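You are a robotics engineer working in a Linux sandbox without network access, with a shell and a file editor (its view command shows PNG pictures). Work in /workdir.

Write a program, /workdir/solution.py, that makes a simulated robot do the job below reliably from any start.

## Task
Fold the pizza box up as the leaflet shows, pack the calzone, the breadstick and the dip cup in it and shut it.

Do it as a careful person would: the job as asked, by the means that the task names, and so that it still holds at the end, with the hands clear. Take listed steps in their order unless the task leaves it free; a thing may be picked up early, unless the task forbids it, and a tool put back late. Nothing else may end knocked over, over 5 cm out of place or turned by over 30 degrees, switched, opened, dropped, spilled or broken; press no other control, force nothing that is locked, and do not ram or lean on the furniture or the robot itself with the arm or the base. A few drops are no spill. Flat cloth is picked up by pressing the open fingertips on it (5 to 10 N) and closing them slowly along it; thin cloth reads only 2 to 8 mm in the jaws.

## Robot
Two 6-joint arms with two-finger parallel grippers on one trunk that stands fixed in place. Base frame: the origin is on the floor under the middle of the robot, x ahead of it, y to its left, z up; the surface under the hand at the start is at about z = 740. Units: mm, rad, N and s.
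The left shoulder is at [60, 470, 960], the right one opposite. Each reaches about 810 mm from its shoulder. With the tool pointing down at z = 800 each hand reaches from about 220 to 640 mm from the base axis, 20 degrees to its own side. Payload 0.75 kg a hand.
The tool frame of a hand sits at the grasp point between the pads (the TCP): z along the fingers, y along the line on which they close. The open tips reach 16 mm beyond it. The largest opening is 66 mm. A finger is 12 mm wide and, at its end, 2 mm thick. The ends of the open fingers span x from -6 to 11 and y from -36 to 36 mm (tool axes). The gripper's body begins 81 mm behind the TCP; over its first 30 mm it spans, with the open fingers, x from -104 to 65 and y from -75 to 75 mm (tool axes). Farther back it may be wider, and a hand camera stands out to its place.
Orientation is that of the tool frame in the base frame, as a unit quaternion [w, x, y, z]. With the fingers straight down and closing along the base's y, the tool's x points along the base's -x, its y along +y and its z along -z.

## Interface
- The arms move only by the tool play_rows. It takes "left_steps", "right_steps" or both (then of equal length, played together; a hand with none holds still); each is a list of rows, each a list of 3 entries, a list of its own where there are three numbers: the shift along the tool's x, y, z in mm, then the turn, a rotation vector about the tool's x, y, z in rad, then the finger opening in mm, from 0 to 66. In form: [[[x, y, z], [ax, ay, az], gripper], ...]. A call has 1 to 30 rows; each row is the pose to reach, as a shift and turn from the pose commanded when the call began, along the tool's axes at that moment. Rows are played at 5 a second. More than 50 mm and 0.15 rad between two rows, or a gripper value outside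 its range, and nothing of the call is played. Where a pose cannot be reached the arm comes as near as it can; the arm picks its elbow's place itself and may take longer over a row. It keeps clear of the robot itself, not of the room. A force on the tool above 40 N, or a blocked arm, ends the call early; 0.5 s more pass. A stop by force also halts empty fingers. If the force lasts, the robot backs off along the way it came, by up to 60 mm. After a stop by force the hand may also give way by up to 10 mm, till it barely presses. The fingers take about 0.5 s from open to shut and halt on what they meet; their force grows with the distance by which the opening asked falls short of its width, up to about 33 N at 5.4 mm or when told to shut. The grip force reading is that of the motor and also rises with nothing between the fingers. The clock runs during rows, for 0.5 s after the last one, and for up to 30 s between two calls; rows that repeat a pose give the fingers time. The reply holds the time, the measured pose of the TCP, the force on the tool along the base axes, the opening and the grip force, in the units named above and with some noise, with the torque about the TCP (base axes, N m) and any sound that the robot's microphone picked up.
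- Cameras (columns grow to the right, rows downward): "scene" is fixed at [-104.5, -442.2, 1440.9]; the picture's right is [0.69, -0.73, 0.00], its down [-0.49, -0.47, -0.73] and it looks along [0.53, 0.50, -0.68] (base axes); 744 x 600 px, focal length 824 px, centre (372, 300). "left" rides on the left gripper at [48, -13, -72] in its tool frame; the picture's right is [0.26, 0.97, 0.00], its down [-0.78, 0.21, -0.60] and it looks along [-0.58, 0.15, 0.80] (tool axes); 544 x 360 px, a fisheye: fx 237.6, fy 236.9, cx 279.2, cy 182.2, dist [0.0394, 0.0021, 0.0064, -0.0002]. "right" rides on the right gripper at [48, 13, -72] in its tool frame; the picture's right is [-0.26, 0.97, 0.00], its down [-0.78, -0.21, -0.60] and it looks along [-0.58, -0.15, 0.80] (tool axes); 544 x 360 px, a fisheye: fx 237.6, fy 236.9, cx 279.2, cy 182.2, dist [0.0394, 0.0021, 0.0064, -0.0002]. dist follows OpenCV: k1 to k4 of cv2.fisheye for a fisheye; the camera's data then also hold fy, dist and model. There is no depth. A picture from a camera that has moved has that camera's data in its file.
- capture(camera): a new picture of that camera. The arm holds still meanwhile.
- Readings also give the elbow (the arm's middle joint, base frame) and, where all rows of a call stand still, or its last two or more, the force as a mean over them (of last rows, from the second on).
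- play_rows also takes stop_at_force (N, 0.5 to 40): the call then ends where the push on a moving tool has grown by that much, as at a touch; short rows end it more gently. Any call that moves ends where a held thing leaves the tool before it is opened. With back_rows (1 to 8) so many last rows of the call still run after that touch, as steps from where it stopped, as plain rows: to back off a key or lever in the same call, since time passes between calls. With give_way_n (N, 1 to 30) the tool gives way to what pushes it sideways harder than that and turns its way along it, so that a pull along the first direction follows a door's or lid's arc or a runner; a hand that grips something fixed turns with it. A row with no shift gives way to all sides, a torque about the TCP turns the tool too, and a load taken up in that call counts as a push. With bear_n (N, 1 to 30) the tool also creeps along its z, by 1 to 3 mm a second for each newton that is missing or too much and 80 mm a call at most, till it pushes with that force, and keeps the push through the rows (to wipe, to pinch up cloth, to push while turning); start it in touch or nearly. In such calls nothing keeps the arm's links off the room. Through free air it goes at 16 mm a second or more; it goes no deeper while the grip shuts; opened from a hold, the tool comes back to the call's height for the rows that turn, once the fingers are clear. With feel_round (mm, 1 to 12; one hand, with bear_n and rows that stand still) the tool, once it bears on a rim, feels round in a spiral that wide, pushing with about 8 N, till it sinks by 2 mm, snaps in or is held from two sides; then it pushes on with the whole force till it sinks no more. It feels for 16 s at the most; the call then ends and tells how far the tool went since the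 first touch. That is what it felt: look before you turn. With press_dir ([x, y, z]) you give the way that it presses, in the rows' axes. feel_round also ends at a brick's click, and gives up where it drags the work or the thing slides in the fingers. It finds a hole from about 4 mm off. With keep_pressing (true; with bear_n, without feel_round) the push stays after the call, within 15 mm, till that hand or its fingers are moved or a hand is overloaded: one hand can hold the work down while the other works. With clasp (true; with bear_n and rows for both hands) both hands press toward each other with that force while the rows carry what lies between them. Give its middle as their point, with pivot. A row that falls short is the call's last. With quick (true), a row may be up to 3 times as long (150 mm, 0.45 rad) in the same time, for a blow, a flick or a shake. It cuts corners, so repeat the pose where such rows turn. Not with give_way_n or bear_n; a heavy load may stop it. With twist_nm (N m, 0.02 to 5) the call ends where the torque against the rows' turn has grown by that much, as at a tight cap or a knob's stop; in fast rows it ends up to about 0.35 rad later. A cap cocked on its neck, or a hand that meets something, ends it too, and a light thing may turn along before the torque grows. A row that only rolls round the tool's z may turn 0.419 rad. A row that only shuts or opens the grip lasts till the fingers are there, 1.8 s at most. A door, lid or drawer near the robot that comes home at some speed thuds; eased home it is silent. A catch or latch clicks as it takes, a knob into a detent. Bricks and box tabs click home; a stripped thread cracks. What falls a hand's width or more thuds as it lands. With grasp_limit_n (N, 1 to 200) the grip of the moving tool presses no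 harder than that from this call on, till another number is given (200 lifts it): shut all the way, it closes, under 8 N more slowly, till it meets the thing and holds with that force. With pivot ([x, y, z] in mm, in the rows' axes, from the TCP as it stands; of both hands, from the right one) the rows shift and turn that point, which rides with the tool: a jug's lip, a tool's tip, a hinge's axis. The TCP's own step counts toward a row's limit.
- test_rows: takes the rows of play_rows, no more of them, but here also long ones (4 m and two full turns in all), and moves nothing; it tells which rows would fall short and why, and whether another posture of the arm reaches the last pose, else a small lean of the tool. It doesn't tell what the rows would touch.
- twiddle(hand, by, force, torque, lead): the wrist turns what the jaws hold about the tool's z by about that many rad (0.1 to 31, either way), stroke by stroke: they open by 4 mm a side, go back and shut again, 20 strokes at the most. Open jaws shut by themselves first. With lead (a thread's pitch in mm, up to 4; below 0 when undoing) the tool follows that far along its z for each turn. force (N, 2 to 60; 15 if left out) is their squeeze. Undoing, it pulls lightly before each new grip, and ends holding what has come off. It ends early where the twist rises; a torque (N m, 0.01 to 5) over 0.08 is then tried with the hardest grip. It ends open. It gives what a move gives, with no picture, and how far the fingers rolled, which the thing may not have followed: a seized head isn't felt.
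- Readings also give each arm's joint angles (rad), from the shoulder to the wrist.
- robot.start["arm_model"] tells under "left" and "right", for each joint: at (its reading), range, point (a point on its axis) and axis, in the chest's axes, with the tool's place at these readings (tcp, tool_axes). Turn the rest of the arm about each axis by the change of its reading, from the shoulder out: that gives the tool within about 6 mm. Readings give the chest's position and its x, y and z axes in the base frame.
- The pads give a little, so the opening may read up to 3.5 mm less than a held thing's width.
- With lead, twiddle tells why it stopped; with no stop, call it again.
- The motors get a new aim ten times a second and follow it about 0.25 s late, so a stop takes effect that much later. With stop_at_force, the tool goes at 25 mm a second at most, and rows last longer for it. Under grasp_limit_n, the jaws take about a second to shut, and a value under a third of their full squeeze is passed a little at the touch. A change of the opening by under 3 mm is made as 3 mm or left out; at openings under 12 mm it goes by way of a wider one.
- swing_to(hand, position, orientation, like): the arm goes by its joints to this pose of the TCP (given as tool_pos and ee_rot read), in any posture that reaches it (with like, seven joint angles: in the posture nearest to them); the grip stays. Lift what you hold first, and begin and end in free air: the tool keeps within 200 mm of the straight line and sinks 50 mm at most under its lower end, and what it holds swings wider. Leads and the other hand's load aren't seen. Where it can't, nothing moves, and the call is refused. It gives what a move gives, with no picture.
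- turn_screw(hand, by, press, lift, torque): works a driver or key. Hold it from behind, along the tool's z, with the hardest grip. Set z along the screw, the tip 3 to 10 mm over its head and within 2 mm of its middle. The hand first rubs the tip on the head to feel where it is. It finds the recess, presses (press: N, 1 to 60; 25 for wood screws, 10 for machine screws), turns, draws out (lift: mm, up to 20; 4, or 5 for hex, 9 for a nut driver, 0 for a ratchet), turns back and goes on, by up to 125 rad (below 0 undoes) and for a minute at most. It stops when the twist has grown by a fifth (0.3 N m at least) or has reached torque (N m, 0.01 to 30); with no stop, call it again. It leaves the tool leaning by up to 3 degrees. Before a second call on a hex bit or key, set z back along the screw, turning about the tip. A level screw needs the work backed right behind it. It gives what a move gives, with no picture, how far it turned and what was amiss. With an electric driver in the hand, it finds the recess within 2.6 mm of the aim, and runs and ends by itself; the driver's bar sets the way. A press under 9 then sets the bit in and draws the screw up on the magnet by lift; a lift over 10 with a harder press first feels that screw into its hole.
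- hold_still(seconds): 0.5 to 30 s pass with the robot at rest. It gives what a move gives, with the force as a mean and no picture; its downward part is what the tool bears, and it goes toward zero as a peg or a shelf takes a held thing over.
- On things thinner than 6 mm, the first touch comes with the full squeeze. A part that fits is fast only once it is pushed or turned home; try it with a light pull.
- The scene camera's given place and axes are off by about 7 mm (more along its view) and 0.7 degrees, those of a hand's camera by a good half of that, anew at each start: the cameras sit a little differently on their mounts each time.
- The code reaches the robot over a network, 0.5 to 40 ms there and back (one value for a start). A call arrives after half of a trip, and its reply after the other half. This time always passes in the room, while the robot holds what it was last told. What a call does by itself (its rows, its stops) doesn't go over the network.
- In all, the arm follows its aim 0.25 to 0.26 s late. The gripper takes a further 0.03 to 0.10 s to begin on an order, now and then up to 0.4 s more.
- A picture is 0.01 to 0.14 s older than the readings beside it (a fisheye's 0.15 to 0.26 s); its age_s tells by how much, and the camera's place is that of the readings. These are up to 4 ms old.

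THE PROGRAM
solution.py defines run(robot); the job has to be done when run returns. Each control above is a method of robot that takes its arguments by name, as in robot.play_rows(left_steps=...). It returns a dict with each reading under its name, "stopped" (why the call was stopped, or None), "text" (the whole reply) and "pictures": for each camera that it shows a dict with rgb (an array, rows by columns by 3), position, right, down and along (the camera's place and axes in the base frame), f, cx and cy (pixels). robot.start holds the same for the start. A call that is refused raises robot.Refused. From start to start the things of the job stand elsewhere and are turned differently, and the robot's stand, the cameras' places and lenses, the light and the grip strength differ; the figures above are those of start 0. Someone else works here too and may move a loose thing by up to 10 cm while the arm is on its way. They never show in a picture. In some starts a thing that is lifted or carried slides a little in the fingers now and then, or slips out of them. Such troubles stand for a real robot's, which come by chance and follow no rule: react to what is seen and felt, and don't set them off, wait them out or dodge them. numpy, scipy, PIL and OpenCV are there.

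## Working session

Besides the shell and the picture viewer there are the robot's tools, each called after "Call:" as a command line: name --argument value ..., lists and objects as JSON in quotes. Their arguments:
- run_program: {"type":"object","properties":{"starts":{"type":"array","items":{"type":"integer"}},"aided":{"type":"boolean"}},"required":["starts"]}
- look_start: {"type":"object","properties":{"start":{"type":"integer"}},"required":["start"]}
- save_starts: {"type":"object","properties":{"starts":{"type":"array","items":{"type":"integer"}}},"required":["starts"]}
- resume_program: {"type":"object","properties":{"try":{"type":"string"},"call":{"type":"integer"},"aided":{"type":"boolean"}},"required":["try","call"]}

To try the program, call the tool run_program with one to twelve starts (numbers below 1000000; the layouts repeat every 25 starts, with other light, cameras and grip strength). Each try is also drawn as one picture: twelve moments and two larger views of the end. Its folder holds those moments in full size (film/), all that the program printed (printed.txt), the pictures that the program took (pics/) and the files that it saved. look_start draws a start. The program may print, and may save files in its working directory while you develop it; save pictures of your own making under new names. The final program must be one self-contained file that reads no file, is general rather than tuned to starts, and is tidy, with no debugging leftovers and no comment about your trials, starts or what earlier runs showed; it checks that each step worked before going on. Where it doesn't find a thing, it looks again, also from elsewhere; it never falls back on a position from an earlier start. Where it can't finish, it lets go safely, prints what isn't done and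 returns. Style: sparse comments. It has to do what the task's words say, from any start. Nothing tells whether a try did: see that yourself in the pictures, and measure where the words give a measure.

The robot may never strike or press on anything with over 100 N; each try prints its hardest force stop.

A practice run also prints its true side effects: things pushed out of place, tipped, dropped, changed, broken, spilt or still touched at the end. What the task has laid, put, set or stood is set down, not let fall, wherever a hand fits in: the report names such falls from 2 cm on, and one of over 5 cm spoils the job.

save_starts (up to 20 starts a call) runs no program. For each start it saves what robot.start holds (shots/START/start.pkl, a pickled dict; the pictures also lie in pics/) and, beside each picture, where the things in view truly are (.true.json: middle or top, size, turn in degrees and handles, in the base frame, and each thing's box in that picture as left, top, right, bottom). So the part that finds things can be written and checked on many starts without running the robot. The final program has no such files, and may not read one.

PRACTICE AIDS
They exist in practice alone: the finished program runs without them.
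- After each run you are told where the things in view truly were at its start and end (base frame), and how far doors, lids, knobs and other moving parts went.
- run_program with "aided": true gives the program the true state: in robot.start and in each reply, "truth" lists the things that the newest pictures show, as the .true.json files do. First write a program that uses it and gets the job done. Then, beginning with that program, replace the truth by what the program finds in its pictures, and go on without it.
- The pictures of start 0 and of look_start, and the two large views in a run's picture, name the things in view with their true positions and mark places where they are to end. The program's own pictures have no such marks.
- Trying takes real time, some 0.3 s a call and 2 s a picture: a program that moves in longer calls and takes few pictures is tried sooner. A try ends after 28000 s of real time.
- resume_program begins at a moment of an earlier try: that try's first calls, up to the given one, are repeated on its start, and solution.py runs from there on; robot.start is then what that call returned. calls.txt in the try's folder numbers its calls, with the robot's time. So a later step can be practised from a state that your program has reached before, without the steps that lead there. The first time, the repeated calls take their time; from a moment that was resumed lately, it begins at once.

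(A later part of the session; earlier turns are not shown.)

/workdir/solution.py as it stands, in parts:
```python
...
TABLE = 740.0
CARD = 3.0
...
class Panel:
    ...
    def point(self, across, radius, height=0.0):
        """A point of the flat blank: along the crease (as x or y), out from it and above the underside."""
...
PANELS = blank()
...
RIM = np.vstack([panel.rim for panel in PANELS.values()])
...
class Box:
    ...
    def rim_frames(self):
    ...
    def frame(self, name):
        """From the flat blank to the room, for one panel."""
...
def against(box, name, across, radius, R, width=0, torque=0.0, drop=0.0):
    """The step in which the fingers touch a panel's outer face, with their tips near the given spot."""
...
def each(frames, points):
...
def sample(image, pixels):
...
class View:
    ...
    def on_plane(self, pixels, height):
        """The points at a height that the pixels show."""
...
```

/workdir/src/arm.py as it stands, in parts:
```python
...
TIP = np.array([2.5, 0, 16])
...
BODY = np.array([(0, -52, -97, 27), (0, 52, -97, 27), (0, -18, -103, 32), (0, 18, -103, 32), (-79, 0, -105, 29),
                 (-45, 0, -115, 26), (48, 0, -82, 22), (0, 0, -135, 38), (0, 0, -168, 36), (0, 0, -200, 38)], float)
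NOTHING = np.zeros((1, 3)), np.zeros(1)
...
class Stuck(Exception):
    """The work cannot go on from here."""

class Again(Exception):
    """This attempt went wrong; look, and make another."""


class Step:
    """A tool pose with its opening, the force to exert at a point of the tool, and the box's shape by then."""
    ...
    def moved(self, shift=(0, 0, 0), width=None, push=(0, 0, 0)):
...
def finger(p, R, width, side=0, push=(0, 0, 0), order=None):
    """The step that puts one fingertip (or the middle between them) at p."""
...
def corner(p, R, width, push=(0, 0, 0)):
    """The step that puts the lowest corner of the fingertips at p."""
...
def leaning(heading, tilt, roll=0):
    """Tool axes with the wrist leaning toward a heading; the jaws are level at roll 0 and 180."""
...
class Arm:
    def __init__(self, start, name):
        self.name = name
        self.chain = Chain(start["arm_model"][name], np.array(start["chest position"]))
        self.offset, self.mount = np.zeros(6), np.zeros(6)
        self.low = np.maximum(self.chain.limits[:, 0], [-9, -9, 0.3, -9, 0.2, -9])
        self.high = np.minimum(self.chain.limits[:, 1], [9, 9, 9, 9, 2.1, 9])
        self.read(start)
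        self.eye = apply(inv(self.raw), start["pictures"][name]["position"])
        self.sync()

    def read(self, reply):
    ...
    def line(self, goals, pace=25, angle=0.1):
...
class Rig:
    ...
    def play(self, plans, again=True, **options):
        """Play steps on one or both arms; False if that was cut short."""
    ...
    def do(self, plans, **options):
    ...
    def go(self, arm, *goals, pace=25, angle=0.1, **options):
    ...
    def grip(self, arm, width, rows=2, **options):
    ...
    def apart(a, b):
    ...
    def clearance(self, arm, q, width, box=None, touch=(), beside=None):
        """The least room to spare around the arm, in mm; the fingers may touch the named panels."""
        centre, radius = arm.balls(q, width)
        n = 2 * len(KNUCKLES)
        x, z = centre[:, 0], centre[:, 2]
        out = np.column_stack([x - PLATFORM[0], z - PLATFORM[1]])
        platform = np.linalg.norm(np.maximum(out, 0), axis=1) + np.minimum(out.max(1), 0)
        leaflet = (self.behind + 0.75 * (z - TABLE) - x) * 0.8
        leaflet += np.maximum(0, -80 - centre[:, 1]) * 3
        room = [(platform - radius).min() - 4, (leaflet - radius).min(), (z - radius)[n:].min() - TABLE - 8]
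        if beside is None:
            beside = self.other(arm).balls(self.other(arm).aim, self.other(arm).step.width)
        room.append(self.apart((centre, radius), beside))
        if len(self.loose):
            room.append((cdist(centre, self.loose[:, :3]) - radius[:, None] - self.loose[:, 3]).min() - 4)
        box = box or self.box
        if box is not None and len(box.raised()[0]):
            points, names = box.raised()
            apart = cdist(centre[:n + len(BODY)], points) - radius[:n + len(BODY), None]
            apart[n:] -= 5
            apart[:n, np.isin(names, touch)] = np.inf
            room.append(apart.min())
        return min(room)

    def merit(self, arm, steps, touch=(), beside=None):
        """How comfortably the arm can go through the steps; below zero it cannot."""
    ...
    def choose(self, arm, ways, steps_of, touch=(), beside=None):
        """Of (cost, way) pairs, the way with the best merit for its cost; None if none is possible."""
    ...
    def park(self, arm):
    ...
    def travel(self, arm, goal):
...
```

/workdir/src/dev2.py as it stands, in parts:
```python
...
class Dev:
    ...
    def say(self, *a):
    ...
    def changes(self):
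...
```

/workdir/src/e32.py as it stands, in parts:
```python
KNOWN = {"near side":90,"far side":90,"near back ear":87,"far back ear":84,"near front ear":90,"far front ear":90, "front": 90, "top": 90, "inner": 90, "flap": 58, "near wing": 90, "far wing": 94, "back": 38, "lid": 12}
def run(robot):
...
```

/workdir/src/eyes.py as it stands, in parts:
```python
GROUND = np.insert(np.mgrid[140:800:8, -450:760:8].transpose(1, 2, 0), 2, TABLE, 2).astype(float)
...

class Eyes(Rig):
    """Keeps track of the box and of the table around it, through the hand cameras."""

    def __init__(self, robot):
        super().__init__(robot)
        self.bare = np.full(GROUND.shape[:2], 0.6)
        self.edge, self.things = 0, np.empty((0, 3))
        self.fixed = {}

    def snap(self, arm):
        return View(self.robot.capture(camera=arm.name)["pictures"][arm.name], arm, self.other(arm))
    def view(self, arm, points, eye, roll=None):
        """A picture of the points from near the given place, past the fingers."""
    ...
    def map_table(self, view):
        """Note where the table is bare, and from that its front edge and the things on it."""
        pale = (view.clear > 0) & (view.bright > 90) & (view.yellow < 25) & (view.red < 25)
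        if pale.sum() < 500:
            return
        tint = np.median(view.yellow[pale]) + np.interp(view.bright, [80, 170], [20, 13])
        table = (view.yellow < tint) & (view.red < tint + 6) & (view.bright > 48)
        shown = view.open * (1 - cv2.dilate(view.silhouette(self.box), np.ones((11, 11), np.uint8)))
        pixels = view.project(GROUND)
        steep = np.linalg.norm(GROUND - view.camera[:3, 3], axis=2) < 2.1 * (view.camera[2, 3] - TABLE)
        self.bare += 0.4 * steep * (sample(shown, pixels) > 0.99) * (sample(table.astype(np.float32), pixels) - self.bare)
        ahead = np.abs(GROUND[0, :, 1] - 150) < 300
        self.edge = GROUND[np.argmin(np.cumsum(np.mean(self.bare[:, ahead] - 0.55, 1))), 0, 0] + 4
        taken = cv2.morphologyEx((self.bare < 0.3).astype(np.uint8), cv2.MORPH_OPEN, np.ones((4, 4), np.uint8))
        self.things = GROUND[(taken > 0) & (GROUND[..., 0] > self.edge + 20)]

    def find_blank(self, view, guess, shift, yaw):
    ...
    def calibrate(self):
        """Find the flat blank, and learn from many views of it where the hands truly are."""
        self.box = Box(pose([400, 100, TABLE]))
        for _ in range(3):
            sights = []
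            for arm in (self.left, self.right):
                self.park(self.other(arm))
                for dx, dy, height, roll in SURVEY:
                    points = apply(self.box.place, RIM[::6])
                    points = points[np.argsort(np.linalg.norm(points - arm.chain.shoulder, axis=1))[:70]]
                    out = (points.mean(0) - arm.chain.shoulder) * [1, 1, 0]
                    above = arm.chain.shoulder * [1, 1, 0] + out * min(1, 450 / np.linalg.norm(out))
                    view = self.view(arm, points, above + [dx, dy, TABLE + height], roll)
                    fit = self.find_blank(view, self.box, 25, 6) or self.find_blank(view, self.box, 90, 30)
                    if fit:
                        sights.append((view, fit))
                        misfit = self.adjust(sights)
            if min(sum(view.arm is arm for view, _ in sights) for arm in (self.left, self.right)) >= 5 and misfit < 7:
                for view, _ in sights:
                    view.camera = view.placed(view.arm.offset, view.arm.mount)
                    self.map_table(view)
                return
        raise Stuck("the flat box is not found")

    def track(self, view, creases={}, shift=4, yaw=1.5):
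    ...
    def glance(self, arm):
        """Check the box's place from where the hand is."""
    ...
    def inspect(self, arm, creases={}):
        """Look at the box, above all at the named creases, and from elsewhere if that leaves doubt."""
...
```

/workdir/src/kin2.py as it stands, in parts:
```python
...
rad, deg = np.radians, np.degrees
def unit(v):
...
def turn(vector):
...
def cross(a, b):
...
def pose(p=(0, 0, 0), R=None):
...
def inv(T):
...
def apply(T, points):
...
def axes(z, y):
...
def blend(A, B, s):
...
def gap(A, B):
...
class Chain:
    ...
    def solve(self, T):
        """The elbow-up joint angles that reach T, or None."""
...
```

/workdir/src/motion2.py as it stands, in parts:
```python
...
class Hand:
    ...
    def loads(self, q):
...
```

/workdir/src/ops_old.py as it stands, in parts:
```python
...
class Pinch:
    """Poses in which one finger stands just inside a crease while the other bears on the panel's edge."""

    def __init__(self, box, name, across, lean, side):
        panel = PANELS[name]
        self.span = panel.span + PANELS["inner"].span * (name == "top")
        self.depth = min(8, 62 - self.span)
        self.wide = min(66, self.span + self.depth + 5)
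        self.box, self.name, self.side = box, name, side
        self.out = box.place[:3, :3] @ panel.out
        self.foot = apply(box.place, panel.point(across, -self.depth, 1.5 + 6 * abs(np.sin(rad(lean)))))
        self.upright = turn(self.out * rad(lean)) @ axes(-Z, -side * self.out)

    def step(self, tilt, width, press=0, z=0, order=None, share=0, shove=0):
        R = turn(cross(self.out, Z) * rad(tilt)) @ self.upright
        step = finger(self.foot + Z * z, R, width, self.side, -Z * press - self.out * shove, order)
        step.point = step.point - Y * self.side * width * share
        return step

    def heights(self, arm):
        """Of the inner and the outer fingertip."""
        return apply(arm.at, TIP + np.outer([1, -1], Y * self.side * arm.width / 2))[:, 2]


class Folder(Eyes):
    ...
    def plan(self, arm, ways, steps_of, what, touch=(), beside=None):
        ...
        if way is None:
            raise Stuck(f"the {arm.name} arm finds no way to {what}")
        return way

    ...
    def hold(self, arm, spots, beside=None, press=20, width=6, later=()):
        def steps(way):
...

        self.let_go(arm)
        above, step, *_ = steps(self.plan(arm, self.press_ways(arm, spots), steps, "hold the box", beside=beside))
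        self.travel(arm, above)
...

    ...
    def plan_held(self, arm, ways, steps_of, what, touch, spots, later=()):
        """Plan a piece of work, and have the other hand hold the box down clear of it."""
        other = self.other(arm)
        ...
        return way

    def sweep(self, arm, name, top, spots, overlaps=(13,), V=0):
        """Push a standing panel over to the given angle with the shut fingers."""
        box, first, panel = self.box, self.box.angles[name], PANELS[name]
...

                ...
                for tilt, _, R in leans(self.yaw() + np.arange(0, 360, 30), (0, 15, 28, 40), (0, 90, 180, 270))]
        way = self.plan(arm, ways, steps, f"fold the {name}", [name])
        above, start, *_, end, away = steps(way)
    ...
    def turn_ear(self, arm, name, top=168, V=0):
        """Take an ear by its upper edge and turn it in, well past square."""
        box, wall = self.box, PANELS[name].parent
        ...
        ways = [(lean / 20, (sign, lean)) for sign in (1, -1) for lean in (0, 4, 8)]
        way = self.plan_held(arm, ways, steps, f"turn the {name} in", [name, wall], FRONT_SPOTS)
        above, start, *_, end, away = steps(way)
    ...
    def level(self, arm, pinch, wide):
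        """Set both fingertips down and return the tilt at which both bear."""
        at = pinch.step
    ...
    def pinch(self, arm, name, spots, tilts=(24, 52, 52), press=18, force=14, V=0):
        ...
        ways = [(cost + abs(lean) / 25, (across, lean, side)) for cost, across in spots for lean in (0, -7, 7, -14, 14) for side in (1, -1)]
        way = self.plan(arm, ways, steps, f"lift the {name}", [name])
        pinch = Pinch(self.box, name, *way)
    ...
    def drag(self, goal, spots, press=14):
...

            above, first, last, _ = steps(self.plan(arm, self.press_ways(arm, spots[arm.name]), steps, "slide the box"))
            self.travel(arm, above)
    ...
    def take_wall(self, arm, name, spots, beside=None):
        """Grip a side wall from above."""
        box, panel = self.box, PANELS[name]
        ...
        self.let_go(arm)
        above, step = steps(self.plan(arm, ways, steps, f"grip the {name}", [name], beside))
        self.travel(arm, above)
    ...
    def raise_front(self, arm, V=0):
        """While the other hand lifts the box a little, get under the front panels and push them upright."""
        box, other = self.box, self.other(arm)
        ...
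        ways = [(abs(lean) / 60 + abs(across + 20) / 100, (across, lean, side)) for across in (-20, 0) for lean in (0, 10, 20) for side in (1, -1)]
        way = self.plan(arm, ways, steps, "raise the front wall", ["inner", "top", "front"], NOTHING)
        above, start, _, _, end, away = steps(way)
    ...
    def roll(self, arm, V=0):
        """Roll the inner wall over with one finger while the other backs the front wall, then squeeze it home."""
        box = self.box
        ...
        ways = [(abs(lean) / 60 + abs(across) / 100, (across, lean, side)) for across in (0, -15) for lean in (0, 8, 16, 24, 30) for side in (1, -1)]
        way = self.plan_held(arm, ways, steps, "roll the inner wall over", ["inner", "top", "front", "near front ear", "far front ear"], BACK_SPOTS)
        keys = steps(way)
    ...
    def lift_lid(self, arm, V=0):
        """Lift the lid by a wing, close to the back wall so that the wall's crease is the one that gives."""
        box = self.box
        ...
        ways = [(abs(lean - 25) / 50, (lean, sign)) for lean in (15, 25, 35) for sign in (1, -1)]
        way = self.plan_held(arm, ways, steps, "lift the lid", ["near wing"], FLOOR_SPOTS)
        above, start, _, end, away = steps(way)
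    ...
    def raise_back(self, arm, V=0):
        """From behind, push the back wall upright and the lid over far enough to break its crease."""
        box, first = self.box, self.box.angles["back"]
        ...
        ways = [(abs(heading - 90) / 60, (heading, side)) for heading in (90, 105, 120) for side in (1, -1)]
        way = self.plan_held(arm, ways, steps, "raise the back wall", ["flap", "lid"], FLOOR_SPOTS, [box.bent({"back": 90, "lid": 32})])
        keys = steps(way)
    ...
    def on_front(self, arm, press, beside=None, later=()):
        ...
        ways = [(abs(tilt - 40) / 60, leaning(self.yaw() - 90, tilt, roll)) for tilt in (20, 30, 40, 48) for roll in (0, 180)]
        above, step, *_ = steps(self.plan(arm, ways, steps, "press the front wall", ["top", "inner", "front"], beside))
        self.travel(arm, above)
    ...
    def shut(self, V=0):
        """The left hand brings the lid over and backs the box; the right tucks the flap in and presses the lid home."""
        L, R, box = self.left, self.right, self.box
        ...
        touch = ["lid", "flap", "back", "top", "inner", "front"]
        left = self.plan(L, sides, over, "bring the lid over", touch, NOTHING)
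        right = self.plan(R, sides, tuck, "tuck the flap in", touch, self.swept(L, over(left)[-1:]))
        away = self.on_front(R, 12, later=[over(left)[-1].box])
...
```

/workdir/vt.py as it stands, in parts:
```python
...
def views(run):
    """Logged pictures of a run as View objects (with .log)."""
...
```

```bash
cd /workdir && python3 - <<'E'
s=open('/workdir/src/arm.py').read()
s=s.replace("self.high = np.minimum(self.chain.limits[:, 1], [9, 9, 9, 9, 2.1, 9])","self.high = np.minimum(self.chain.limits[:, 1], [9, 9, 2.6, 9, 2.1, 9])")
s=s.replace('''        if beside is None:
            beside = self.other(arm).balls''','''        room.append((np.linalg.norm(centre - arm.chain.shoulder, axis=1) - radius)[:n + len(BODY)].min() - 130)
        if beside is None:
            beside = self.other(arm).balls''')
s=s.replace('''class Again(Exception):
    """This attempt went wrong; look, and make another."""
''','''class Again(Stuck):
    """This attempt went wrong; look, and make another."""
''')
open('/workdir/src/arm.py','w').write(s)
s=open('/workdir/src/eyes.py').read()
s=s.replace('''        self.things = GROUND[(taken > 0) & (GROUND[..., 0] > self.edge + 20)]
''','''        taken[GROUND[..., 0] < self.edge + 20] = 0
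        heights = np.minimum(10 * cv2.distanceTransform(taken, cv2.DIST_L2, 3) - 8, 28)[taken > 0]
        self.things = GROUND[taken > 0]
        self.loose = np.column_stack([self.things[:, :2], TABLE + heights, np.full(len(heights), 7)])[::2]
''')
s=s.replace('''                    self.map_table(view)
                return
''','''                    self.map_table(view)
                self.card_yellow = np.median([view.level for view, _ in sights if view.arm is self.right])
                return
''')
s=s.replace('''        self.fixed = {}
''','''        self.fixed, self.card_yellow = {}, 60
''')
s+='''
    def find_food(self, view):
        """The calzone, the breadstick and the cup, as far as the picture shows them whole."""
        found = {}
        lid = (view.red > 1.6 * self.card_yellow) & (view.yellow < 0.45 * view.red)
        crust = (view.yellow > 1.17 * self.card_yellow) & (view.yellow + view.red > 2.05 * self.card_yellow)
        for mask, height in ((lid, 25), (crust, 9)):
            mask = cv2.morphologyEx(mask.astype(np.uint8), cv2.MORPH_CLOSE, np.ones((3, 3), np.uint8))
            mask = cv2.morphologyEx(mask, cv2.MORPH_OPEN, np.ones((5, 5), np.uint8))
            for contour in cv2.findContours(mask, cv2.RETR_EXTERNAL, cv2.CHAIN_APPROX_NONE)[0]:
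                pixels = cv2.convexHull(contour)[:, 0].astype(float)
                if len(pixels) < 6 or sample(view.open, pixels[None]).min() < 0.5:
                    continue
                ring = pixels.mean(0) + (pixels - pixels.mean(0)) * 1.25
                on_board = np.mean((sample(view.red, ring[None]) > 0.8 * sample(view.yellow, ring[None]))
                                   & (sample(view.red, ring[None]) > 0.45 * self.card_yellow)) > 0.5
                x, y, _ = apply(inv(self.box.place), view.on_plane(pixels.mean(0), TABLE + height))
                foot = TABLE + (CARD if max(abs(x), abs(y)) < 85 else BOARD * on_board)
                outline = view.on_plane(pixels, foot + height)[:, :2].astype(np.float32)
                m = cv2.moments(outline)
                heading = 0.5 * np.arctan2(2 * m["mu11"], m["mu20"] - m["mu02"])
                R = turn(Z * heading)[:2, :2]
                low, high = (outline @ R).min(0), (outline @ R).max(0)
                for name, (size, _) in FOOD.items():
                    misfit = np.abs((high - low) / size - 1).max()
                    if (name == "dip cup") == (height == 25) and misfit < min(0.3, found[name].misfit if name in found else 1):
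                        found[name] = Item(np.r_[R @ (low + high) / 2, foot], deg(heading), high - low, misfit)
        return found
'''
s=s.replace('''

class Eyes(Rig):''','''BOARD = 10
FOOD = {"dip cup": ((54, 54), (-26, 46)), "calzone": ((86, 48), (-30, -27)), "breadstick": ((103, 28), (40, 0))}
Item = namedtuple("Item", "foot heading size misfit")


class Eyes(Rig):''')
open('/workdir/src/eyes.py','w').write(s)
s=open('/workdir/src/kin2.py').read()
s="from collections import namedtuple\n\n"+s
open('/workdir/src/kin2.py','w').write(s)
E
cat > src/ops.py <<'E'
FRONT_SPOTS = [(0, (0, -70)), (0.1, (0, -115)), (0.2, (0, -170)), (0.3, (55, -175)), (0.3, (-55, -175))]
FLOOR_SPOTS = [(0, (0, -25)), (0.2, (0, -10))]
BACK_SPOTS = [(0, (0, 20)), (0.3, (0, 40)), (0.6, (0, 60))]
DRAG_SPOTS = {"left": [(0, "lid", (0, 200)), (0.2, "lid", (0, 245)), (0.3, "base", (0, 45)), (0.4, "base", (40, 45))],
              "right": [(0, "base", (0, -40)), (0.1, "front", (0, -115)), (0.2, "inner", (0, -175)),
                        (0.3, "inner", (-55, -175)), (0.4, "near front ear", (-112, -118))]}


def crease_torque(name, angle):
    if not name.endswith("side"):
        return PANELS[name].length * 1.1
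    splaying_ears = 250 * np.clip((angle - 130) / 12, 0, 1)
    return PANELS[name].length * (1.1 + 0.016 * max(angle, 0)) + splaying_ears


def springback(angle):
    """Where a crease comes to rest after it was bent so far."""
    return 0.55 * angle - 6


def leans(headings, tilts):
    return [(tilt, heading, leaning(heading, tilt, roll))
            for tilt in tilts for heading in headings for roll in ((0, 90, 180, 270) if tilt else (0,))]


class Pinch:
    """Poses in which one finger stands just inside a crease while the other bears on the panel's edge."""

    def __init__(self, box, name, across, lean, side):
        panel = PANELS[name]
        self.span, self.depth, self.side = panel.span, 8, side
        self.wide = min(66, self.span + self.depth + 9)
        self.out = box.place[:3, :3] @ panel.out
        self.foot = apply(box.place, panel.point(across, -self.depth, 1.5 + 6 * abs(np.sin(rad(lean)))))
        self.upright = turn(self.out * rad(lean)) @ axes(-Z, -side * self.out)

    def step(self, tilt, width, press=0, z=0, order=None, share=0, shove=0):
        R = turn(cross(self.out, Z) * rad(tilt)) @ self.upright
        step = finger(self.foot + Z * z, R, width, self.side, -Z * press - self.out * shove, order)
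        step.point = step.point - Y * self.side * width * share
        return step

    def heights(self, arm):
        """Of the inner and the outer fingertip."""
        return apply(arm.at, TIP + np.outer([1, -1], Y * self.side * arm.width / 2))[:, 2]


class Hands(Eyes):
    """The pieces of handwork. Each plans a way, looks from above its start, and then acts."""

    def plan(self, arm, ways, steps_of, what, touch=(), beside=None):
        way = self.choose(arm, ways, steps_of, touch, beside)
        if way is None:
            raise Stuck(f"the {arm.name} arm finds no way to {what}")
        return way

    def plan_held(self, arm, ways, steps_of, what, touch, spots, later=(), width=6):
        """Plan a piece of work, and have the other hand hold the box down clear of it."""
        other = self.other(arm)
        self.let_go(arm)
        way = self.choose(arm, ways, steps_of, touch) if np.any(other.step.push) else None
        if way is None:
            way = self.plan(arm, ways, steps_of, what, touch, NOTHING)
            self.hold(other, spots, self.swept(arm, steps_of(way)), later, width)
        return way

    def approach(self, arm, steps_of, way):
        """Go to a way's first step; returns its steps for the box as it is seen from there."""
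        thought = self.box.place
        self.travel(arm, steps_of(way)[0])
        self.glance(arm)
        shift, angle = gap(thought, self.box.place)
        if shift > 15 or angle > 0.1:
            raise Again("the box has moved")
        return steps_of(way)

    def swept(self, arm, steps):
        balls = [arm.balls(arm.chain.solve(step.T), step.width) for step in steps]
        return [np.concatenate(part) for part in zip(*balls)]

    def expect(self, angles):
        self.box = self.box.bent(angles)

    def let_go(self, arm):
        if np.any(arm.step.push):
            self.go(arm, arm.step.moved(), arm.step.moved(Z * 45 - 45 * arm.step.T[:3, 2]))

    def take_card(self, arm, force):
        self.grip(arm, 0, grasp_limit_n=force)
        if not 0.8 < arm.width < 6:
            raise Again("the fingers missed the card")

    def lean_axes(self, tilt, lean, side):
        """Jaws along the box, the wrist tilted toward its front and leaning toward its near side."""
        return self.box.place[:3, :3] @ turn(X * rad(tilt)) @ turn(-Y * rad(lean)) @ axes(-Z, side * Y)

    def press_ways(self, arm, spots):
        toward = -90 * arm.chain.sign + self.box.yaw
        return [(cost + abs(heading - toward) / 150 + abs(tilt - 44) / 60, (spot, R))
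                for cost, spot in spots for tilt, heading, R in leans(toward + np.arange(-45, 46, 15), (20, 32, 44, 50))]

    def hold(self, arm, spots, beside, later, width):
        def steps(way):
            step = corner(apply(self.box.place, [*way[0], 2]), way[1], width)
            return [step.moved(Z * 40 - 55 * way[1][:, 2]), step] + [Step(step.T, width, box=box) for box in later]

        self.let_go(arm)
        way = self.plan(arm, self.press_ways(arm, spots), steps, "hold the box", beside=beside)
        above, step, *_ = self.approach(arm, steps, way)
        self.go(arm, above, step.moved(Z * 10))
        self.go(arm, step, step.moved(push=-Z * 20), pace=5)

    def drag(self, goal, press=14):
        """Slide the box toward a place with the fingertips of both hands."""
        def steps(way):
            first, last = (corner(apply(place, [*way[0], 2]), way[1], 6) for place in (self.box.place, goal))
            first.box, last.box = self.box, Box(goal, self.box.angles)
            return [first.moved(Z * 70), first, last, last.moved(Z * 70)]

        arms, ways, beside = (self.right, self.left), {}, NOTHING
        for arm in arms:
            self.let_go(arm)
            spots = [(cost, spot) for cost, name, spot in DRAG_SPOTS[arm.name]
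                     if apply(self.box.frame(name), [*spot, 0])[2] < TABLE + 3 and apply(self.box.place, [*spot, 0])[0] > self.edge + 15]
            ways[arm] = self.plan(arm, self.press_ways(arm, spots), steps, "slide the box", beside=beside)
            beside = self.swept(arm, steps(ways[arm])[1:2])
        self.travel(self.right, steps(ways[self.right])[0])
        self.approach(self.left, steps, ways[self.left])
        start, down = self.box.place, {arm: steps(ways[arm])[1] for arm in arms}
        self.do({arm: arm.line([down[arm].moved(Z * 8)]) for arm in arms})
        self.do({arm: arm.line([down[arm], down[arm].moved(push=-Z * press)], 4) for arm in arms})
        n = int(max(gap(down[arm].T, steps(ways[arm])[2].T)[0] for arm in arms) / 8) + 2
        paths = {}
        for arm in arms:
            points = [apply(blend(start, goal, s), [*ways[arm][0], 0]) for s in np.linspace(0, 1, n)]
            push = press * (0.5 * unit(points[-1] - points[0] + 1e-6) - Z)
            paths[arm] = [down[arm].moved(p - points[0], push=push) for p in points]
        self.do(paths)
        self.box = Box(goal, self.box.angles)
        self.do({arm: arm.line([arm.step.moved(), arm.step.moved(Z * 70)]) for arm in arms})

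    def level(self, arm, pinch):
        """Set both fingertips down and return the tilt at which both bear."""
        at, wide = pinch.step, pinch.wide
        self.go(arm, at(2, wide, z=70), at(2, wide, z=15), at(2, wide, z=5))
        self.go(arm, at(2, wide), at(2, wide, 12), pace=10)
        pinch.foot[2] = pinch.heights(arm)[0]
        low = -2.5
        if (pinch.foot + pinch.out * wide)[0] > self.edge + 12:
            self.go(arm, at(-7, wide, 12, z=3, share=1), angle=0.04)
            low = np.clip(deg((pinch.heights(arm)[1] - pinch.foot[2]) / wide) + 0.2, -3.7, -1.2)
        self.go(arm, at(low, wide, 14, share=0.4), angle=0.03)
        return low

    def pinch(self, arm, name, middle, press=18):
        """Fold a flat panel up with one hand, in stages: grip its edge, tilt the hand, let go."""
        def steps(way):
            pinch = Pinch(self.box, name, *way)
            at, wide = pinch.step, pinch.wide
            return [at(0, wide, z=70), at(0, wide), at(26, wide), at(52, wide - 17)]

        self.let_go(arm)
        ways = [(abs(shift) / 150 + abs(lean) / 25, (middle + shift, lean, side))
                for shift in (0, 25, -25, 50 * (middle == 0)) for lean in (0, -7, 7, -14, 14) for side in (1, -1)]
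        way = self.plan(arm, ways, steps, f"lift the {name}", [name], NOTHING)
        self.make_room(arm, steps(way))
        self.approach(arm, steps, way)
        pinch = Pinch(self.box, name, *way)
        at, wide = pinch.step, pinch.wide
        low = self.level(arm, pinch)
        rest = self.box.angles[name]
        for tilt in (24, 52, 44)[int(rest > 6) + int(rest > 22):]:
            guess = pinch.depth + pinch.span * np.cos(rad(rest)) - 1
            flat = low if rest < 20 else 0
            self.do({arm: [at(flat, guess, press, order=0, share=0.3, shove=5)] * 6}, grasp_limit_n=7)
            width = arm.width
            if width < guess - 12:
                raise Again("the finger slid over the edge")
            path = [at(flat, width, press, order=0, share=0.15, shove=5), at(6, width - 1, press, order=0, shove=5),
                    at(tilt, width - tilt / 8, press, order=0, shove=5)]
            self.do({arm: path[:1] + arm.line(path, angle=0.12)}, grasp_limit_n=14)
            self.do({arm: [at(tilt, arm.width + 4, 12)]})
            self.go(arm, at(tilt - 10, wide, 12), at(flat, wide, 12, share=0.2), angle=0.12)
            rest = 0.55 * (rest + tilt - 5)
            self.expect({name: rest})
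        self.go(arm, at(0, wide), at(0, wide, z=75))

    def make_room(self, arm, steps):
        other = self.other(arm)
        if self.apart(self.swept(arm, steps), other.balls(other.aim, other.step.width)) < 10:
            self.let_go(other)
            self.park(other)

    def sweep(self, arm, name, top, middle, overlap, spots):
        """Push a standing panel over to the given angle with the shut fingers."""
        first, panel = self.box.angles[name], PANELS[name]
        last = max(first, springback(top)) - 8

        def at(way, angle, load=0):
            across, R = way
            drop = overlap * (1 - np.sin(rad(min(angle, 90))))
            radius = panel.span - np.interp(angle, [100, 140], [overlap, 7])
            return against(self.box.bent({name: angle}), name, across, radius, R, 0, load * crease_torque(name, angle), drop)

        def steps(way):
            start, end = beside(at(way, first), name, 10), beside(at(way, last), name, 10)
            return [start.moved(Z * 65), start, *[at(way, a) for a in np.linspace(first, top, 4)[1:]], end, end.moved(Z * 65)]

        stiff = name.endswith("side")
        ways = [(shift / 200 + tilt / 120, (middle + shift, R)) for shift in ((0, 30, 55) if stiff else (0,))
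                for tilt, _, R in leans(self.box.yaw + np.arange(0, 360, 30), (0, 15, 28, 40))]
        way = self.plan_held(arm, ways, steps, f"fold the {name}", [name], spots)
        above, start, *_, end, away = self.approach(arm, steps, way)
        angles = np.linspace(first, 142 if stiff else top, int((top - first) / 20) + 2)
        path = [start, at(way, first)] + [at(way, a, min(1, 0.4 + (a - first) / 40)) for a in angles]
        self.go(arm, above, start, pace=15)
        self.do({arm: arm.line(path, 10) + path[-1:] * 2})
        load = 1
        for _ in range(8 * stiff):
            reach = apply(inv(self.box.place) @ arm.at, arm.step.point) - panel.hinge
            angle = deg(np.arctan2(reach[2], reach @ panel.out)) + 2
            if angle > top:
                break
            load += np.clip((30 - np.linalg.norm(arm.force)) / 40, -0.3, 0.3)
            self.do({arm: [at(way, angle + 2, load)] * 5})
        self.expect({name: springback(top)})
        self.go(arm, *[at(way, a, load=0.3) for a in np.linspace(top, last, 5)[1:-1]], end, away, pace=20)

    def turn_ear(self, arm, name, top=168):
        """Take an ear by its upper edge and turn it in, well past square."""
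        wall = PANELS[name].parent
        first, upright = self.box.angles[name], self.box.angles[wall]

        def at(way, angle, side=min(upright, 80), width=0, lead=0):
            sign, lean = way
            bent = self.box.bent({name: angle, wall: side})
            spot = apply(bent.frame(name), PANELS[name].point(125 * PANELS[wall].out[0], 36, CARD / 2))
            normal = bent.bent({name: angle + lead}).frame(name)[:3, 2]
            away = unit((spot - arm.chain.shoulder) * [1, 1, 0])
            step = finger(spot, axes(away * np.tan(rad(lean)) - Z, sign * normal), width)
            step.box = bent
            return step

        def steps(way):
            start, end = at(way, first, upright, 26), at(way, 86, 88, 16)
            return [start.moved(Z * 45), start, *[at(way, a) for a in np.linspace(first, top, 6)[1:]], end, end.moved(Z * 45)]

        ways = [(lean / 20, (sign, lean)) for sign in (1, -1) for lean in (0, 4, 8, 12)]
        way = self.plan_held(arm, ways, steps, f"turn the {name} in", [name, wall], FRONT_SPOTS)
        above, start, *_, end, away = self.approach(arm, steps, way)
        self.go(arm, above, start, pace=15)
        self.take_card(arm, 22)
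        path = [at(way, a, lead=np.interp(a - first, [0, 30], [0, 8])) for a in np.linspace(first, top, 12)]
        self.go(arm, *path, *[at(way, a, s) for a, s in ((140, 80), (112, 83), (86, 88))], angle=0.14)
        self.expect({name: 86})
        self.do({arm: [end] * 2 + arm.line([end, away])})

    def take_wall(self, arm, name, beside):
        """Grip a side wall from above."""
        def steps(way):
            across, lean, sign = way
            spot = apply(self.box.frame(name), PANELS[name].point(across, 26, CARD / 2))
            step = finger(spot, self.box.place[:3, :3] @ turn(-X * rad(lean)) @ axes(-Z, sign * X), 24)
            return [step.moved(Z * 60), step]

        ways = [((across + 10) / 100 + lean / 100, (across, lean, sign))
                for across in (-10, 10) for lean in (0, 15, 30, 42) for sign in (1, -1)]
        self.let_go(arm)
        self.go(arm, *self.approach(arm, steps, self.plan(arm, ways, steps, f"grip the {name}", [name], beside)), pace=15)
        self.take_card(arm, 25)

    def raise_front(self, arm):
        """While the other hand lifts the box a little, get under the front panels and push them upright."""
        other = self.other(arm)

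        def under(way, reach):
            across, lean, side = way
            return corner(apply(self.box.place, [across, reach - 198.7, 6]), self.lean_axes(44, lean, side), 0)

        def at(way, angle, clear=0, load=0):
            across, lean, side = way
            bent = self.box.bent({"front": angle, "top": 6 * load, "inner": 6 * load})
            step = against(bent, "inner", across, 30, self.lean_axes(45 - angle / 6, lean, side))
            return step.moved(-clear * bent.place[:3, 1], push=bent.frame("inner")[:3, 2] * load * 1.5)

        def steps(way):
            start, end = under(way, -16), at(way, 45, 15)
            return [start.moved(Z * 60), start, at(way, 45), at(way, 89, load=1), end, end.moved(Z * 50)]

        ways = [(lean / 60 + abs(across + 20) / 100, (across, lean, side)) for across in (-20, 0) for lean in (0, 10, 20) for side in (1, -1)]
        self.let_go(arm)
        way = self.plan(arm, ways, steps, "raise the front wall", ["inner", "top", "front"], NOTHING)
        self.take_wall(other, "near side", self.swept(arm, steps(way)))
        above, start, _, _, end, away = self.approach(arm, steps, way)
        self.go(arm, above, start, pace=15)
        held = other.step
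        self.go(other, held.moved(Z * 30), pace=10)
        self.go(arm, under(way, 12), pace=8)
        self.do({other: other.line([held, held.moved(push=-Z * 12)], 8), arm: arm.line([at(way, 20)], 8)})
        self.go(arm, *[at(way, a, load=2 if a < 40 else 1) for a in np.linspace(30, 89, 5)], pace=12)
        self.go(arm, at(way, 70, load=0.4), at(way, 55), end, away, pace=20)
        self.expect({"front": 38, "top": 10})
        self.do({other: [held] + [held.moved(width=24)] * 2 + other.line([held.moved(Z * 60, 24)])[1:]})

    def roll(self, arm):
        """Roll the inner wall over with one finger while the other backs the front wall, then squeeze it down."""
        front, top, inner = (self.box.angles[name] for name in ("front", "top", "inner"))

        def at(way, angles, tilt, width, radius, force=0, clear=0):
            across, lean, side = way
            bent = self.box.bent(dict(zip(("front", "top", "inner"), angles)))
            F = bent.frame("inner")
            spot = apply(F, PANELS["inner"].point(across, radius, -1 - clear))
            step = finger(spot, self.lean_axes(tilt, lean, side), width, side, F[:3, 2] * force)
            step.box = bent
            return step

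        def over(way):
            keys = [((70, 12, 2), 25, 62, 36, 1, 2), ((84, 25, 6), 24, 62, 36, 2, 1), ((85, 50, 9), 20, 62, 36, 2.5),
                    ((85, 75, 10), 16, 62, 36, 3), ((85, 88, 18), 12, 62, 36, 6), ((86, 90, 30), 8, 58, 38, 4)]
            ahead = [key for key in keys[:-1] if sum(key[0]) > front + top + inner + 10] + keys[-1:]
            return [at(way, (front, top, inner), ahead[0][1], 62, 36, clear=18)] + [at(way, *key) for key in ahead]

        def steps(way):
            path, home = over(way), at(way, (89, 92, 88), 0, 12, 42)
            last = home.moved(self.box.place[:3, 1] * 6, 30)
            return [path[0].moved(Z * 50), *path[::2], at(way, (87, 92, 48), 4, 40, 40), home, last, last.moved(Z * 70)]

        ways = [(lean / 60 - across / 100, (across, lean, side)) for across in (0, -15) for lean in (0, 8, 16, 24, 30) for side in (1, -1)]
        touch = ["inner", "top", "front", "near front ear", "far front ear"]
        way = self.plan_held(arm, ways, steps, "roll the inner wall over", touch, BACK_SPOTS)
        above, *_, middle, _, last, away = self.approach(arm, steps, way)
        self.go(arm, above, *over(way), pace=10, grasp_limit_n=200)
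        self.do({arm: [middle.moved(width=0, push=-Z * 5)] * 4}, grasp_limit_n=9)
        low = at(way, (88, 92, 66), -6, 24, 44)
        self.go(arm, low.moved(width=0, push=-Z * 4), pace=5)
        self.do({arm: [low.moved(width=0)] * 4}, grasp_limit_n=200)
        for tilt, pull in ((6, 6), (12, 6), (0, 0), (0, -15)):
            self.go(arm, at(way, (89, 90, 88), tilt, 12, 42).moved(width=0, push=Z * pull))
        self.expect({"front": 90, "top": 85, "inner": 95})
        self.do({arm: [arm.step.moved(width=arm.width + 5)]})
        self.go(arm, last, away)

    def press_front(self, arm, force, tilts, later=()):
        """Press on the front wall's top; returns the way back."""
        def steps(R):
            step = corner(apply(self.box.place, [0, -88, 54]), R, 30)
            return [step.moved(Z * 25 - 50 * R[:, 2]), step] + [Step(step.T, 30, box=box) for box in later]

        ways = [(abs(tilt - tilts[0]) / 60, leaning(self.box.yaw - 90, tilt, roll)) for tilt in tilts for roll in (0, 180)]
        way = self.plan(arm, ways, steps, "press the front wall", ["top", "inner", "front"], NOTHING)
        self.make_room(arm, steps(way))
        above, step, *_ = self.approach(arm, steps, way)
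        self.go(arm, above, step.moved(Z * 8))
        self.go(arm, step, step.moved(push=-Z * force), pace=5)
        return [step.moved(), step.moved(Z * 6 - 40 * way[:, 2]), above]

    def lift_lid(self, arm):
        """Lift the lid by a wing, close to the back wall so that the wall's crease is the one that gives."""
        def at(way, back, width=0):
            lean, sign = way
            bent = self.box.bent({"back": back, "near wing": 90})
            spot = apply(bent.frame("near wing"), PANELS["near wing"].point(207, 24, CARD / 2))
            step = finger(spot, bent.place[:3, :3] @ turn(X * rad(back - lean)) @ axes(-Z, sign * X), width)
            step.box = bent
            return step

        def steps(way):
            start, end = at(way, self.box.angles["back"], 22), at(way, 22, 22)
            return [start.moved(Z * 55), start, at(way, 55), end, end.moved(-55 * end.T[:3, 2])]

        ways = [(abs(lean - 25) / 50, (lean, sign)) for lean in (15, 25, 35) for sign in (1, -1)]
        way = self.plan_held(arm, ways, steps, "lift the lid", ["near wing"], FLOOR_SPOTS)
        above, start, _, end, away = self.approach(arm, steps, way)
        self.go(arm, above, start, pace=15)
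        self.take_card(arm, 25)
        self.go(arm, *[at(way, a) for a in (10, 20, 30, 42, 55, 42, 30, 22)], pace=12)
        self.expect({"back": 14})
        self.do({arm: [end] * 2 + arm.line([end, away])})

    def raise_back(self, arm):
        """From behind, push the back wall upright and the lid over far enough to break its crease."""
        first, bent = self.box.angles["back"], self.box.angles["lid"]

        def at(way, back, lid=bent, clear=0):
            heading, side = way
            step = against(self.box.bent({"back": back, "lid": lid}), "lid", 0, 152, leaning(self.box.yaw + heading, 46, 90 * side))
            return step.moved(clear * self.box.place[:3, 1])

        def steps(way):
            start, end = at(way, first, clear=35), at(way, 37, 11, 35)
            return [start.moved(Z * 70), start, at(way, first), at(way, 55), at(way, 90), at(way, 90, 32), end, end.moved(Z * 70)]

        ways = [((heading - 90) / 60, (heading, side)) for heading in (90, 105, 120) for side in (1, -1)]
        way = self.plan_held(arm, ways, steps, "raise the back wall", ["flap", "lid"], FLOOR_SPOTS, [self.box.bent({"back": 90, "lid": 32})])
        above, start, *_, end, away = self.approach(arm, steps, way)
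        self.go(arm, above, start, pace=15)
        path = [at(way, a) for a in np.linspace(first, 90, 7)] + [at(way, 90, a) for a in (12, 24, 36)]
        self.go(arm, *path, *[at(way, b, l) for b, l in ((78, 28), (66, 22), (54, 16), (42, 11))], pace=15)
        self.expect({"back": 38, "lid": 12})
        self.go(arm, end, away)

    def put_in(self, arm, name, food):
        """Carry a thing to its place in the box and set it down."""
        (_, width), slot = FOOD[name]
        wide = min(66, width + 12)
        self.loose = np.array([(*(item.foot + s * turn(Z * rad(item.heading))[:, 0] + Z * 10), item.size[1] / 2)
                               for other, item in food.items() if other != name
                               for s in np.linspace(-0.5, 0.5, 5) * (item.size[0] - item.size[1])]).reshape(-1, 4)

        def steps(way):
            heading, spin, tilt, cant, roll = way
            R = leaning(heading + food[name].heading, tilt)
            R = turn(cross(R[:, 1], Z) * rad(cant)) @ R @ turn(Z * rad(roll))
            rise = Z * (2.5 + 6 * np.sin(rad(tilt)) + wide / 2 * np.sin(rad(abs(cant))))
            take = finger(food[name].foot + rise, R, wide)
            put = finger(apply(self.box.place, [*slot, CARD]) + rise, turn(Z * rad(self.box.yaw + spin - heading - food[name].heading)) @ R, wide - 4)
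            high = [step.moved(Z * (TABLE + 62 - foot)) for step, foot in ((take, food[name].foot[2]), (put, TABLE + CARD))]
            return [take.moved(Z * 25 - 45 * R[:, 2]), take, *high, put, put.moved(Z * 45 - 30 * put.T[:3, 2])]

        round_one = name == "dip cup"
        ways = [(tilt / 80 + abs(cant) / 20 + abs(spin + 90) / 200, (heading, spin, tilt, cant, roll))
                for heading in range(0, 360, 20 if round_one else 180) for spin in ((-90, -105, -120) if round_one else (-90,))
                for tilt in range(0, 46, 6) for cant in ((0,) if round_one else (0, 4, -4, 8, -8)) for roll in (0, 180)]
        way = self.plan(arm, ways, steps, f"pack the {name}")
        self.travel(arm, steps(way)[0])
        seen = self.find_food(self.snap(arm)).get(name)
        if seen is None or np.linalg.norm((seen.foot - food[name].foot)[:2]) > 12:
            raise Again(f"the {name} has moved")
        across = steps(way)[1].T[:3, 1] * [1, 1, 0]
        food[name] = food[name]._replace(foot=food[name].foot + across * (across @ (seen.foot - food[name].foot)))
        above, take, lifted, over, put, away = steps(way)
        self.go(arm, above, take.moved(Z * 15), pace=20)
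        self.go(arm, take, pace=6)
        self.grip(arm, 0, 4, grasp_limit_n=4)
        if not width - 12 < arm.width < width + 6:
            raise Again(f"the {name} is not in the fingers")
        self.go(arm, *[step.moved(width=0) for step in (lifted, over, put.moved(Z * 12))], pace=18)
        self.go(arm, put.moved(width=0), pace=4)
        if arm.width < width - 14:
            raise Again(f"the {name} slipped out")
        self.grip(arm, put.width)
        self.go(arm, put.moved(Z * 25), away, pace=15, grasp_limit_n=200)

    def shut(self):
        """The left hand brings the lid over and backs the box; the right tucks the flap in and presses the lid home."""
        L, R = self.left, self.right
        back, lid, flap = (self.box.angles[name] for name in ("back", "lid", "flap"))

        def behind(side, back, lid, radius, clear=0, force=0):
            bent = self.box.bent({"back": back, "lid": lid})
            F = bent.frame("lid")
            step = finger(apply(F, PANELS["lid"].point(0, radius, -clear)), self.lean_axes(-42, 0, side), 64, -side, F[:3, 2] * force)
            step.box = bent
            return step

        def backing(side, lid, force=3, shove=0):
            step = behind(side, 90, lid, 47 / np.sin(rad(lid)) + 1.5 / np.tan(rad(lid)), 0, force)
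            step.push = step.push - shove * self.box.place[:3, 1]
            return step

        def over(side):
            return [behind(side, back, lid, 160, 30), behind(side, back + 8, lid, 155, 6), behind(side, 70, lid + 4, 125, 2, 1),
                    behind(side, 89, lid + 10, 75, 2, 2), behind(side, 90, 35, 58, 1, 3), behind(side, 90, 50, 54, 1, 3), backing(side, 62)]

        def tucking(side, lid, flap, clear=0, force=0):
            bent = self.box.bent({"back": 90, "lid": lid, "flap": flap})
            F = bent.frame("flap")
            step = finger(apply(F, PANELS["flap"].point(0, 22, -clear - 1)), self.lean_axes(45, 0, side), 0, push=F[:3, 2] * force)
            step.box = bent
            return step

        def tuck(side):
            return [tucking(side, 61, flap, 45), tucking(side, 61, flap, 4), tucking(side, 63, 85, 0, 2), tucking(side, 63, 114, 0, 3),
                    tucking(side, 69, 114, 0, 3), tucking(side, 75, 114, 0, 3), tucking(side, 80, 112, 0, 3)]

        sides, touch = [(0, 1), (0, -1)], ["lid", "flap", "back", "top", "inner", "front"]
        left = self.plan(L, sides, over, "bring the lid over", touch, NOTHING)
        right = self.plan(R, sides, tuck, "tuck the flap in", touch, self.swept(L, over(left)[-1:]))
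        away = self.press_front(R, 12, (40, 30, 48, 20), [over(left)[-1].box])
        start, *path = over(left)
        self.travel(L, start)
        self.go(L, *path, pace=12)
        self.box = path[-1].box
        self.go(R, *away, away[-1].moved(-30 * self.box.place[:3, 1]))
        start, *path = tuck(right)
        self.travel(R, start)
        for step in path:
            self.do({R: R.line([step], 8), L: L.line([backing(left, step.box.angles["lid"] + 1, 4, 2)], 2)})
        self.go(L, backing(left, 83, 7, 2), pace=5)
        self.go(R, R.step.moved(-25 * self.box.place[:3, 1] + Z * 10))
        self.go(L, backing(left, 87, 7), pace=4)
        self.expect({"back": 90, "lid": 90, "flap": 90})
        top = corner(apply(self.box.place, [0, -62, 54]), self.lean_axes(40, 0, right), 0)
        self.go(R, R.step.moved(Z * 35), top.moved(Z * 25))
        self.go(R, top, top.moved(push=-Z * 2), pace=5)
        self.go(L, L.step.moved(), *[L.step.moved(Z * z + 15 * self.box.place[:3, 1]) for z in (15, 70)])
        self.go(R, top, top.moved(Z * 30), top.moved(Z * 90 - 100 * self.box.place[:3, 1]), pace=8)
E
cat > src/job.py <<'E'
TRAY = ["near side", "far side", "near front ear", "far front ear", "front", "top", "inner"]


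class Job(Hands):
    """The leaflet's steps, each repeated until a look shows that it worked."""

    def __init__(self, robot):
        super().__init__(robot)
        self.ideal = None

    def back_off(self):
        """Let go with both hands and draw the fingers back."""
        for arm in (self.left, self.right):
            if arm.at[2, 3] > TABLE + 130 and not np.any(arm.step.push):
                continue
            step = Step(arm.at, min(66, arm.width + 10))
            self.play({arm: [Step(arm.at, arm.width)] + [step] * 2})
            for shift in (-25 * step.T[:3, 2] + Z * 5, -50 * step.T[:3, 2] + Z * 40):
                if self.merit(arm, [step.moved(shift)], list(PANELS), NOTHING) > -1:
                    self.play({arm: arm.line([step.moved(shift)], 12)})

    def until(self, what, done, act, look, tries=4):
        for _ in range(tries):
            if done():
                return
            try:
                act()
            except Again:
                self.back_off()
            except Stuck:
                self.back_off()
                if not self.settle(4):
                    raise
            look()
        if not done():
            raise Stuck(f"could not {what}")

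    def work_place(self):
        """The place nearest to the ideal one where the box stands on the table, clear of other things."""
        points = apply(inv(self.box.place), each(self.box.rim_frames(), RIM))
        points = points[points[:, 2] < 40, :2][::2]
        if self.box.angles["front"] < 20:
            points = np.vstack([points, [(-30, -212), (0, -212)]])
        ideal = np.array([max(self.ideal[0], self.edge + 98), self.ideal[1]])
        shifts = np.mgrid[0:41:10, -40:91:5].reshape(2, -1).T
        near = self.things[np.linalg.norm(self.things[:, :2] - ideal, axis=1) < 480, :2]
        room = np.array([cdist(points + ideal + shift, near).min(initial=99) for shift in shifts])
        return pose([*(ideal + shifts[np.argmin(np.linalg.norm(shifts, axis=1) + 8 * np.maximum(0, 14 - room))]), TABLE])

    def settle(self, tolerance=12):
        """Bring the box to its work place; False if it was there already."""
        for passes in range(7):
            goal = self.work_place()
            shift, angle = gap(self.box.place, goal)
            if shift < tolerance + passes and deg(angle) < 0.35 * (tolerance + passes):
                return passes > 0
            for share in (1, 0.5, 0.25):
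                try:
                    self.drag(blend(self.box.place, goal, share))
                    break
                except Again:
                    self.back_off()
                    break
                except Stuck:
                    continue
            self.inspect(self.left)
        raise Stuck("the box does not slide to where the hands can work on it")

    def bend(self, name, least, act, also=(), tries=4):
        def look():
            self.inspect(self.left, {name: 40} | dict(also))

        self.until(f"fold the {name}", lambda: self.box.angles[name] >= least, act, look, tries)

    def lift(self, name, middle):
        self.bend(name, 28, lambda: self.pinch(self.left, name, middle), tries=6)

    def side_walls(self):
        self.settle()
        for name in ("near side", "far side"):
            self.lift(name, 0)
        for name in ("near side", "far side"):
            ears = {name.replace("side", end + " ear"): 25 for end in ("front", "back")}

            def flatten():
                self.sweep(self.left, name, 159, 10, 13, FRONT_SPOTS)
                self.expect({ear: -33 for ear in ears})

            self.bend(name, 76, flatten, ears)

    def ears(self):
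        for name in ("near back ear", "far back ear", "near front ear", "far front ear"):
            self.bend(name, 72, lambda: self.turn_ear(self.left, name), {PANELS[name].parent: 6})

    def front_wall(self):
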